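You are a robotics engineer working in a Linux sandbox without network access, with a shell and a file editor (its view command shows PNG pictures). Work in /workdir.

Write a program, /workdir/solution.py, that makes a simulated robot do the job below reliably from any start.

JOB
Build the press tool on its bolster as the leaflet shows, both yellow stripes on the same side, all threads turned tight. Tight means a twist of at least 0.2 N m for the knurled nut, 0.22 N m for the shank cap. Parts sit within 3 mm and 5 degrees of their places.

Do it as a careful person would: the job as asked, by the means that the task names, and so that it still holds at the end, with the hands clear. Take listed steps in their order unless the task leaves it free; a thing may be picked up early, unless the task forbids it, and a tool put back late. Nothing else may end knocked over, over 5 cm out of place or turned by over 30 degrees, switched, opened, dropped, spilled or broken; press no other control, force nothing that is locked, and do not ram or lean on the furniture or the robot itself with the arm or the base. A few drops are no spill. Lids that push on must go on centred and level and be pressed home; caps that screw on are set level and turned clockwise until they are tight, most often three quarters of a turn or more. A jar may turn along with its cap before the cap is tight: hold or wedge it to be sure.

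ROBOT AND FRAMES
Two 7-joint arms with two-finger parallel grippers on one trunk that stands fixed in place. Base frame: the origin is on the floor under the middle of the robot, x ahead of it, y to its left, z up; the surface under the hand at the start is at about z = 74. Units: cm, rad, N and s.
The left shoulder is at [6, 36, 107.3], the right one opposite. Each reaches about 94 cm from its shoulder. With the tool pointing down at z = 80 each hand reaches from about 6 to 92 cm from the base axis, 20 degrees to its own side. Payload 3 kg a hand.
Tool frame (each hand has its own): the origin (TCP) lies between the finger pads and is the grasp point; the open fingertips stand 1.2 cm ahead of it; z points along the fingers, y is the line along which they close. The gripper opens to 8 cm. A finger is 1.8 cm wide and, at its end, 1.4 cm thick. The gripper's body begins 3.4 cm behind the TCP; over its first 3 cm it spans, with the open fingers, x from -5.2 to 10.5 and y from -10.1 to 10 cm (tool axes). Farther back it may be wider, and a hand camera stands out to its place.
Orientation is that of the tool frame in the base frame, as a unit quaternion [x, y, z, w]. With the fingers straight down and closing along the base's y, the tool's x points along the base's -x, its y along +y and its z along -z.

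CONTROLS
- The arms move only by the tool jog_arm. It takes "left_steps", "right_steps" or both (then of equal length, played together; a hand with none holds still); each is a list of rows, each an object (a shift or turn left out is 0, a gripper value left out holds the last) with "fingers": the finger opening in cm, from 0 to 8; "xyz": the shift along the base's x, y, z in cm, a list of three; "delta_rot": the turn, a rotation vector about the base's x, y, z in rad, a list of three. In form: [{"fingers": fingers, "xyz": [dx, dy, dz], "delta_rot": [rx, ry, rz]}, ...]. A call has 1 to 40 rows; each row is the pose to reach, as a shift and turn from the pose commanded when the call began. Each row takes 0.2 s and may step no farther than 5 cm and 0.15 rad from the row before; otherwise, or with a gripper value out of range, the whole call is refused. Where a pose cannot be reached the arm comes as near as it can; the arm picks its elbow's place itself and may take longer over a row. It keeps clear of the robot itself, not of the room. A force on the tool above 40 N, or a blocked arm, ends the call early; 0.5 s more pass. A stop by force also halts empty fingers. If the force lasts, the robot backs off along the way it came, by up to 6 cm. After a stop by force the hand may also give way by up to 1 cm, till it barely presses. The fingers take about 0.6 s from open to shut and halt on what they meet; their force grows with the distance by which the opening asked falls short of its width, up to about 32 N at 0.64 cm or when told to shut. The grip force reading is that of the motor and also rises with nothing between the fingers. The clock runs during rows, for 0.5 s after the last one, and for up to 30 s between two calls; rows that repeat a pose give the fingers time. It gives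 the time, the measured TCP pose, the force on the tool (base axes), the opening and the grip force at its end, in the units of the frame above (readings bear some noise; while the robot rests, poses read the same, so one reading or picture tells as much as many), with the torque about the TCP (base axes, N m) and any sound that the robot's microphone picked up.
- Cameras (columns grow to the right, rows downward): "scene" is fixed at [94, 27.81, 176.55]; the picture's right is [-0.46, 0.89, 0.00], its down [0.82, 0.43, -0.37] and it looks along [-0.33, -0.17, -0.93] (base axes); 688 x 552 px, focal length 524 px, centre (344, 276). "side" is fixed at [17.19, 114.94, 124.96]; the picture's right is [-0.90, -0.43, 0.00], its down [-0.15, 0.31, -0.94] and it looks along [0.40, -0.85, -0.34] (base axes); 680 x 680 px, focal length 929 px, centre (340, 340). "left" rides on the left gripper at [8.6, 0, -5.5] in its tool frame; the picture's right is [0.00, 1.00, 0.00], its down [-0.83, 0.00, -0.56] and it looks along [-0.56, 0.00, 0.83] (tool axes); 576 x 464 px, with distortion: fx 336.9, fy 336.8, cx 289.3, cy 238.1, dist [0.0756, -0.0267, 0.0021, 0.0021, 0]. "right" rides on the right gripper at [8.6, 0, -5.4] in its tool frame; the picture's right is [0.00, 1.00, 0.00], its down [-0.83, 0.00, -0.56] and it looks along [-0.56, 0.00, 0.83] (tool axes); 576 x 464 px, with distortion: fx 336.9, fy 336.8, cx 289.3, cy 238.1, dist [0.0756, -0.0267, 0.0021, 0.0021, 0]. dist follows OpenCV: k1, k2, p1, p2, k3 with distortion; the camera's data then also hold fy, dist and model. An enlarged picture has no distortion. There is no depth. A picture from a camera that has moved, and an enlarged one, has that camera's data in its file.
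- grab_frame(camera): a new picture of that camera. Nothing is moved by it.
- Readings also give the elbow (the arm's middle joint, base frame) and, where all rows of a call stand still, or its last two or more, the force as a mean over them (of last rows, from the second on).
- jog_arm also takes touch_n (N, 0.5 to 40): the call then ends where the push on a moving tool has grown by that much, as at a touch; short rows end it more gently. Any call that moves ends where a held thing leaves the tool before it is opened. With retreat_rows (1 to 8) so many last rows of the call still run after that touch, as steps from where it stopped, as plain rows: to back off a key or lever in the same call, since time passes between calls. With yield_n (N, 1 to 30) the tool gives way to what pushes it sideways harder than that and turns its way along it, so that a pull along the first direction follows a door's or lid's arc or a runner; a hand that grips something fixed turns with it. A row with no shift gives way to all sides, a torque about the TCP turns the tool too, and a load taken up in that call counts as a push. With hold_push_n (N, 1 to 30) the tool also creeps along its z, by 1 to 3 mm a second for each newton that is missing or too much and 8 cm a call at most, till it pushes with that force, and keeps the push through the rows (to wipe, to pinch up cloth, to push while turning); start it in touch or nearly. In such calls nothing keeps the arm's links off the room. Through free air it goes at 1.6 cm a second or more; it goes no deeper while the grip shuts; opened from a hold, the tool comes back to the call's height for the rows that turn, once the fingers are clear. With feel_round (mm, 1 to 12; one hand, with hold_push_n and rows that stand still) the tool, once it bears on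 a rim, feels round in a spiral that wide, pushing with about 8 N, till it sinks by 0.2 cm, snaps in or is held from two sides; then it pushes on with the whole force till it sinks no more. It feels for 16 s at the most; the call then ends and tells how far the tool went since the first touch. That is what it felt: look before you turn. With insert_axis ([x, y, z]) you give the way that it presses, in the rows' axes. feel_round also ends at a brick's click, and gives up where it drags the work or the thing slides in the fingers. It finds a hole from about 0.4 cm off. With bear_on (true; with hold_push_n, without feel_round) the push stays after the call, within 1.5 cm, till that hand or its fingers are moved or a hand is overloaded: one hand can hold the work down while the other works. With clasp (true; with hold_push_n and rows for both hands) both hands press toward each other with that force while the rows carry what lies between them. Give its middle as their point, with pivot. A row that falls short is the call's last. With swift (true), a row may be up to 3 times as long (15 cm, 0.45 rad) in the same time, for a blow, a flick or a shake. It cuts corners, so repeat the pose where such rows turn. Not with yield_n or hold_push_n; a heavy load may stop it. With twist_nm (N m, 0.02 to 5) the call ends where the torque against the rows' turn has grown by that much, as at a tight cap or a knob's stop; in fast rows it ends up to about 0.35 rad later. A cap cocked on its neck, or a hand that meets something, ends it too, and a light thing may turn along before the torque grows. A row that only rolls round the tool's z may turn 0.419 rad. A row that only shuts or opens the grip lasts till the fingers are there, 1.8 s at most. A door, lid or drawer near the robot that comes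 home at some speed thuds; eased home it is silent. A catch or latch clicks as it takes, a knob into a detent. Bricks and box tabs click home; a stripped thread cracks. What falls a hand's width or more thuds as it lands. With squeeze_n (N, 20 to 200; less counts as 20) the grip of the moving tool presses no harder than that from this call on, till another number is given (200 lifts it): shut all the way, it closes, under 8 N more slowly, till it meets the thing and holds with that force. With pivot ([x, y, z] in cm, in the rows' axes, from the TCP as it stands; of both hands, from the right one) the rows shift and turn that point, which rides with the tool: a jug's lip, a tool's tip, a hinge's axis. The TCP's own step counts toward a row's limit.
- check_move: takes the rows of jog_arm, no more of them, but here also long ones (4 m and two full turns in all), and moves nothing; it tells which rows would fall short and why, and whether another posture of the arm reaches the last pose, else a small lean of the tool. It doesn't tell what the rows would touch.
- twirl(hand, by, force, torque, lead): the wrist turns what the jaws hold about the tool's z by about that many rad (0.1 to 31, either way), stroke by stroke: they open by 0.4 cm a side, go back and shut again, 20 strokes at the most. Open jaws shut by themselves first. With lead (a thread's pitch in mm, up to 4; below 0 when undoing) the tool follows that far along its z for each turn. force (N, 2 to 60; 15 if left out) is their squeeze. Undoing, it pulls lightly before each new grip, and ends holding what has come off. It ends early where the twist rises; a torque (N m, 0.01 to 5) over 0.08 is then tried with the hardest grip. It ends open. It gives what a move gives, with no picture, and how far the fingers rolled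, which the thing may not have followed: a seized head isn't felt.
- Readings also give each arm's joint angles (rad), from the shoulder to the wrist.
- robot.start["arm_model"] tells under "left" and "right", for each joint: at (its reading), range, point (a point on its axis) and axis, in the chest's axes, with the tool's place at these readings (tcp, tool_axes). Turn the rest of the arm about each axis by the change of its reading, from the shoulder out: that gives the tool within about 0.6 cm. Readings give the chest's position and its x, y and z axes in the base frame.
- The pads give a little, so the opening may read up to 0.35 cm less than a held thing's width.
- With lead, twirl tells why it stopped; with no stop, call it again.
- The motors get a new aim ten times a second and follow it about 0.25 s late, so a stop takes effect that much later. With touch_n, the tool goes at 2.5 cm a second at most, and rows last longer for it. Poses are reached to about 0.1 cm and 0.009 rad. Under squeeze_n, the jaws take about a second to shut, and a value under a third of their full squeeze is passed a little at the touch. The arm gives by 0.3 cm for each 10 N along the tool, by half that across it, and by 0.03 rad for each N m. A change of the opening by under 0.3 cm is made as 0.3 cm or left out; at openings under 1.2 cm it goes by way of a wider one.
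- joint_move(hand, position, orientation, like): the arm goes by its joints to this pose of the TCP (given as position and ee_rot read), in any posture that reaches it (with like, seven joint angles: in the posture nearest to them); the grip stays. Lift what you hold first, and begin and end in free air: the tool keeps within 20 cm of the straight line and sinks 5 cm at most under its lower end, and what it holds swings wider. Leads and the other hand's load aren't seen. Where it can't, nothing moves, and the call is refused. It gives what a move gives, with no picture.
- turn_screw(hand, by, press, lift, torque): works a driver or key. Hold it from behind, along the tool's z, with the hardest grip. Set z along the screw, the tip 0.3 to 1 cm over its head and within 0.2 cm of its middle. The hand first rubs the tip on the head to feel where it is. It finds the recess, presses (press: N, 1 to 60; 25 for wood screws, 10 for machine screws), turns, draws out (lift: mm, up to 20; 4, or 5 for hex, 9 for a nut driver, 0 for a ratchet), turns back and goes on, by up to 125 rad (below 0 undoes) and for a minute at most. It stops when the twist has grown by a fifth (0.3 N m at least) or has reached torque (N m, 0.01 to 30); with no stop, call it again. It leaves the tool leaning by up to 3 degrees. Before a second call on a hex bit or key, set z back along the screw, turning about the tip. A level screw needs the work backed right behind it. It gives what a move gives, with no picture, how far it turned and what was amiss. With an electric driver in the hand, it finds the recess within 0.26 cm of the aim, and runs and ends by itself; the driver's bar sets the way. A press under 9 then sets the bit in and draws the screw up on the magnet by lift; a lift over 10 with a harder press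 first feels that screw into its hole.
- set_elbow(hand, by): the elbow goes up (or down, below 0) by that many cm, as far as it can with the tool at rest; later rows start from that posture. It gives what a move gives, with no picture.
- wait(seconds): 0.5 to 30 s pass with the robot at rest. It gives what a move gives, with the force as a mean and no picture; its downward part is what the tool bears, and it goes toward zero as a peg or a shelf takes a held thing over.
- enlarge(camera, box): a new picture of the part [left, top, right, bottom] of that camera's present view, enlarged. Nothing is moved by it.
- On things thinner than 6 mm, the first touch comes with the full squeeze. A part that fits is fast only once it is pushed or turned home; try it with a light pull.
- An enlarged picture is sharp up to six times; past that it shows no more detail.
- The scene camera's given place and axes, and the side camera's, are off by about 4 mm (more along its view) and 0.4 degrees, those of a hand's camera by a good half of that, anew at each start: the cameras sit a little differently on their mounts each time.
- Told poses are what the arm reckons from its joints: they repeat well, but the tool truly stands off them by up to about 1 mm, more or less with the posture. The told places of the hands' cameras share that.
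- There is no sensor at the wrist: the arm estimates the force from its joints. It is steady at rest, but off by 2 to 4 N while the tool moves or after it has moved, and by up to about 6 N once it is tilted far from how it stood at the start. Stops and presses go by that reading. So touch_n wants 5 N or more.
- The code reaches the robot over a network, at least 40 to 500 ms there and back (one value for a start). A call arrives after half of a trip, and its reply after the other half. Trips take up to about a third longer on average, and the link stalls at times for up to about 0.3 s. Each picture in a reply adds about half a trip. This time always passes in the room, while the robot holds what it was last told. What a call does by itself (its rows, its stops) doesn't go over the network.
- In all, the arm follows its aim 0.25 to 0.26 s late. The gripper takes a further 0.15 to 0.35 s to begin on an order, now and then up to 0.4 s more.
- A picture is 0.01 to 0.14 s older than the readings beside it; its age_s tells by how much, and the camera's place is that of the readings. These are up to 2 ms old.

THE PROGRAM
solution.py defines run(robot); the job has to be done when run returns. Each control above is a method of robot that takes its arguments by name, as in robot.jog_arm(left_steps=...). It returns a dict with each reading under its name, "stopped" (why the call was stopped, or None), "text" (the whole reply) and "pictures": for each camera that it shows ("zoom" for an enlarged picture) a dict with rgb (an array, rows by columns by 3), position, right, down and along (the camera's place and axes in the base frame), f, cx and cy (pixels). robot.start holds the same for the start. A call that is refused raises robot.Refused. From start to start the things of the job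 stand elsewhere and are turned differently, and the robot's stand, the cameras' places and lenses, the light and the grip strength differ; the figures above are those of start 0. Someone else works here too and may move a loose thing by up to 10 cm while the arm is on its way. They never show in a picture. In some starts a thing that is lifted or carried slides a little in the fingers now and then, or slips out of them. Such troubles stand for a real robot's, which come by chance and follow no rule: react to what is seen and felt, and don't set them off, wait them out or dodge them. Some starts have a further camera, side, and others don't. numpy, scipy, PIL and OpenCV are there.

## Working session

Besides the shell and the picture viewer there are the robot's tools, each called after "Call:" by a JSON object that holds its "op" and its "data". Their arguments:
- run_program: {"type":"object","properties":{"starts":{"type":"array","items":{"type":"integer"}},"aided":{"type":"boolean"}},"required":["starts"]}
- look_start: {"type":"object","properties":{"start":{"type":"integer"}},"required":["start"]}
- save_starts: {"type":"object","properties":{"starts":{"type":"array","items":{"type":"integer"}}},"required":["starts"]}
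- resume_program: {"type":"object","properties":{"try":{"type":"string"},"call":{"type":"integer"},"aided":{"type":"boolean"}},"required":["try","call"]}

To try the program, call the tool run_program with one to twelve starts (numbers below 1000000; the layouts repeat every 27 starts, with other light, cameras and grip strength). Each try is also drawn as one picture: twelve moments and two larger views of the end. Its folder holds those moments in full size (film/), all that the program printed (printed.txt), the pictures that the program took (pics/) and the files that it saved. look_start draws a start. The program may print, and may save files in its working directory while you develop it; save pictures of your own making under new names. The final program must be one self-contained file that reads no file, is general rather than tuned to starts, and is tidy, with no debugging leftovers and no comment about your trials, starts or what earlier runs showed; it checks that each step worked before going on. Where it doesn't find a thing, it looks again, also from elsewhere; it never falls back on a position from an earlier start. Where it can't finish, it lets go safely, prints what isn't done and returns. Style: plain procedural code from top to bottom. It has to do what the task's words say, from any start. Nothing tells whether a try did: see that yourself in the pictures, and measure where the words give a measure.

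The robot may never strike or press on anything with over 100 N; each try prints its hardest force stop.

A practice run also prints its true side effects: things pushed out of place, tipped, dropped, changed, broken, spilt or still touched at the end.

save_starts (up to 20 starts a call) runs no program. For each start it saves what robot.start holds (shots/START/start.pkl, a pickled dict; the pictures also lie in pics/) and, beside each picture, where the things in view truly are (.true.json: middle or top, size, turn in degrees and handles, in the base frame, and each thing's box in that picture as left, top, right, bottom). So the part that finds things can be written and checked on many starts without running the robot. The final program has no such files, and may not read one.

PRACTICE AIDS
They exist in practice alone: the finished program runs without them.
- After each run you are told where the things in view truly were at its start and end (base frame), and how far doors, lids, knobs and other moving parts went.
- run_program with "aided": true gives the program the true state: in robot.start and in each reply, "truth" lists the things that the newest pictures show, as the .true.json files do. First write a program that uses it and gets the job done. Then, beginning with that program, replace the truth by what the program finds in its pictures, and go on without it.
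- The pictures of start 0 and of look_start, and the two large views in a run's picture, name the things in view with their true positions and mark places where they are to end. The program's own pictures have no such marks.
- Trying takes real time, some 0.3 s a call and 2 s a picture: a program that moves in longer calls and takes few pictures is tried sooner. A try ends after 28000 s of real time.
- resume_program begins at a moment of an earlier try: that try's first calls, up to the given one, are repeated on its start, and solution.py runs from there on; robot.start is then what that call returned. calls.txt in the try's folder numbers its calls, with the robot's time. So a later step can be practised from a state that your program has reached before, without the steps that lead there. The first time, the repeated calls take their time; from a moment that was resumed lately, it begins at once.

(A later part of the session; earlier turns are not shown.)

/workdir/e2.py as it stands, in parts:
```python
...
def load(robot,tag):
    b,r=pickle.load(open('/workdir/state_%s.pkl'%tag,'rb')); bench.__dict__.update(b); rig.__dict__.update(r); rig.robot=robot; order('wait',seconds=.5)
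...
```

Call:
{"op": "resume_program", "data": {"try": "021_start5", "call": 349, "aided": true}}

```text
start 5: the program crashed; ended at 864 s after 69 calls; force stops 0; side effects: none; picture: runs/023_start5/film.png
truly, at the start (base frame, cm): die set bolster middle [68.8, 6.5, 77.5], turned -89.0 degrees; guide pillar middle [79.1, 38.8, 80.5], turned -88.0 degrees; dowel pin middle [79.5, 30.0, 77.1], turned -88.0 degrees; strip guide middle [58.3, 20.9, 74.4], turned 89.0 degrees; urethane spring middle [57.2, -29.8, 76.5], turned 68.0 degrees; guide pillar middle [79.3, 34.3, 80.5], turned -88.0 degrees; dowel pin middle [79.6, 26.4, 77.1], turned -88.0 degrees; strip guide middle [67.1, 50.6, 74.4], turned 121.0 degrees; urethane spring middle [70.6, -8.2, 76.5], turned -172.0 degrees; die plate middle [54.0, 34.1, 74.7], turned 107.0 degrees; stripper plate middle [52.6, -9.2, 74.5], turned -141.0 degrees; punch plate middle [80.0, -15.0, 75.4], turned -85.0 degrees; small die button middle [72.0, 35.7, 74.7], turned -137.0 degrees; thin punch middle [79.8, 22.8, 78.7], turned -88.0 degrees; large die button middle [72.1, 43.5, 74.7], turned 94.0 degrees; thick punch middle [79.9, 18.8, 78.7], turned -88.0 degrees
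truly, at the end (base frame, cm): die set bolster middle [68.7, 6.5, 77.5], turned -88.0 degrees; guide pillar middle [79.1, 38.8, 80.5], turned -88.0 degrees; dowel pin middle [67.0, 9.1, 77.1], turned -16.0 degrees; strip guide middle [68.7, 9.2, 78.2], turned -88.0 degrees; urethane spring middle [57.2, -29.8, 76.5], turned 68.0 degrees; guide pillar middle [79.3, 34.3, 80.5], turned -88.0 degrees; dowel pin middle [67.2, 3.7, 77.1], turned -48.0 degrees; strip guide middle [68.8, 3.7, 78.2], turned -88.0 degrees; urethane spring middle [70.6, -8.2, 76.5], turned -172.0 degrees; die plate middle [68.7, 6.5, 77.1], turned -88.0 degrees; stripper plate middle [68.7, 6.5, 79.1], turned -88.0 degrees; punch plate middle [80.0, -15.0, 75.4], turned -85.0 degrees; thin punch middle [79.8, 22.8, 78.7], turned -88.0 degrees; thick punch middle [79.9, 18.8, 78.7], turned -88.0 degrees; knurled nut middle [69.2, 9.2, 80.4], turned 64.0 degrees; knurled nut middle [83.0, 4.8, 74.8], turned -157.0 degrees
torque': 0.2} t 718.9 ['fingers rolled: 1.222', 'strokes: 2', 'stopped: the twist at the wrist rose to the torque asked for'] [-88.0, 73.0]
roll -1.20/4 {} yaw 59.6 Tz 0.06 2.41 31.9  [-88.0, 141.0]
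{'force': 15, 'torque': 0.3} t 742.3 ['fingers rolled: 3.002', 'strokes: 3'] [-88.0, 71.0]
roll -1.20/4 {} yaw 59.9 Tz -0.09 2.41 32.1  [-88.0, 140.0]
{'force': 60, 'torque': 0.3} t 774.7 ['fingers rolled: 2.496', 'strokes: 4', 'stopped: the twist at the wrist rose to the torque asked for'] [-88.0, 68.0]
roll -1.20/4 {} yaw 59.7 Tz 0.02 2.41 31.9  [-88.0, 137.0]
{'force': 25, 'torque': 0.45} t 798.5 ['fingers rolled: 3.002', 'strokes: 3'] [-88.0, 64.0]
roll -1.20/4 {} yaw 59.3 Tz -0.02 2.44 32.3  [-88.0, 126.0]
{'force': 60, 'torque': 1.0} t 821.7 ['fingers rolled: 3.002', 'strokes: 3'] [-88.0, 64.0]
roll -1.20/4 {} yaw 59.5 Tz 0.08 2.44 31.7  [-88.0, 126.0]
roll 1.20/8 {'twist_nm': 0.2} yaw -64.8 Tz -0.03 2.41 32.1 stopped in row 8 (right hand): the torque grew by the amount [-88.0, 77.0]
roll 1.20/8 {'twist_nm': 0.3} yaw -22.1 Tz -0.07 2.41 32.2 stopped in row 3 (right hand): the torque grew by the amount [-88.0, 71.0]
roll 1.20/8 {'twist_nm': 0.4} yaw -17.0 Tz -0.3 2.41 31.9 stopped in row 3 (right hand): the torque grew by the amount [-88.0, 66.0]
roll 1.20/8 {'twist_nm': 0.5} yaw -77.2 Tz -0.01 2.44 32.0  [-88.0, 65.0]
roll 1.60/4 {} yaw 259.5 Tz 0.05 2.41 31.4  [-88.0, 64.0]
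Traceback (most recent call last):
  File "solution.py", line 906, in run
    roll(h,1.6,4); home(h,g); roll(h,1.6,16); home(h,g); roll(h,1.6,40); set_fingers(h,4)
                   ~~~~^^^^^
  File "solution.py", line 897, in home
    def home(h,g): set_fingers(h,3.6); move(h,g); set_fingers(h,0)
                                       ~~~~^^^^^
  File "solution.py", line 461, in move
    stopped = order("jog_arm", **{f"{hand}_steps": rows}, **options)["stopped"]
              ~~~~~^^^^^^^^^^^^^^^^^^^^^^^^^^^^^^^^^^^^^^^^^^^^^^^^^
  File "solution.py", line 390, in order
    reply = getattr(rig.robot, control)(**arguments)
Refused: row 1 steps farther than a row can; nothing moved
```

```bash
cd /workdir
python3 - <<'E'
import pickle
s=pickle.load(open('shots/5/start.pkl','rb'))
for h in ('left','right'): print(h,s['arm_model'][h]['range'],s[h+'_joint angles'],s[h+'_position'])
E
grep -n "def rep" -A2 dbg.py | cut -c1-200; cat t_plan.py | head -40
```

```text
left [[-2.86234, 2.86234], [-1.72788, 1.72788], [-2.86234, 2.86234], [0.10472, 3.03687], [-2.86234, 2.86234], [-0.57596, 3.12414], [-3.64774, 2.07694]] [0.075, -0.079, 0.099, 2.182, 0.009, 1.037, 0.169] [57.06, 26.9, 106.35]
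right [[-2.86234, 2.86234], [-1.72788, 1.72788], [-2.86234, 2.86234], [0.10472, 3.03687], [-2.86234, 2.86234], [-0.57596, 3.12414], [-3.64774, 2.07694]] [0.113, 0.002, 0.08, 2.161, -0.002, 0.979, 0.197] [58.51, -25.69, 103.59]
6:def rep(h,tag=''):
7-    r=rig.readings; log(tag,h[0],'t',r['t'],'p',r[h+'_position'],'F',r[h+'_contact_force'],'Tz',r[h+'_ft_torque'][2],'w',r[h+'_gripper_width'],r[h+'_grasp_force'],'|',' '.join(l for l in r['text'].s
8-def p6(T): return np.r_[T[:3,3],np.degrees(Rotation.from_matrix(T[:3,:3]).as_rotvec())].round(2)
from dev import *
import time
for s in range(20):
    fake(s); L=things_from(saved_truth(s)); B=[t for t in L if t.kind=='bolster'][0].pose; out=[]; t0=time.time()
    for kind,at in STEPS:
        seat=B@level(*at); c=[t for t in L if t.kind==kind and not t.done]
        if not c:
            L.append(SimpleNamespace(kind=kind,pose=level(62,0,74+30),done=False)); th=L[-1]; rest=L[:-1]
            ok=[h for h in HANDS if best_turn(h,kind,seat,*grips_of(kind,0)[0],rest)[0]<np.inf]
            if not ok: out.append(kind+':UNREACH')
        else:
            plans=[(plan_carry(kind,t.pose,seat,[o for o in L if o is not t]),t) for t in c]
            p,th=min(plans,key=lambda x:x[0].cost if x[0] else 1e9)
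            if not p: out.append(kind+':RELAY')
            elif p.tilt or p.cost>3: out.append('%s:%s%d(%.0f)'%(kind,p.hand[0],np.degrees(p.tilt).round(),p.cost))
        th.pose=seat; th.done=True
    print(s,'%.0fs'%(time.time()-t0),', '.join(out))
```

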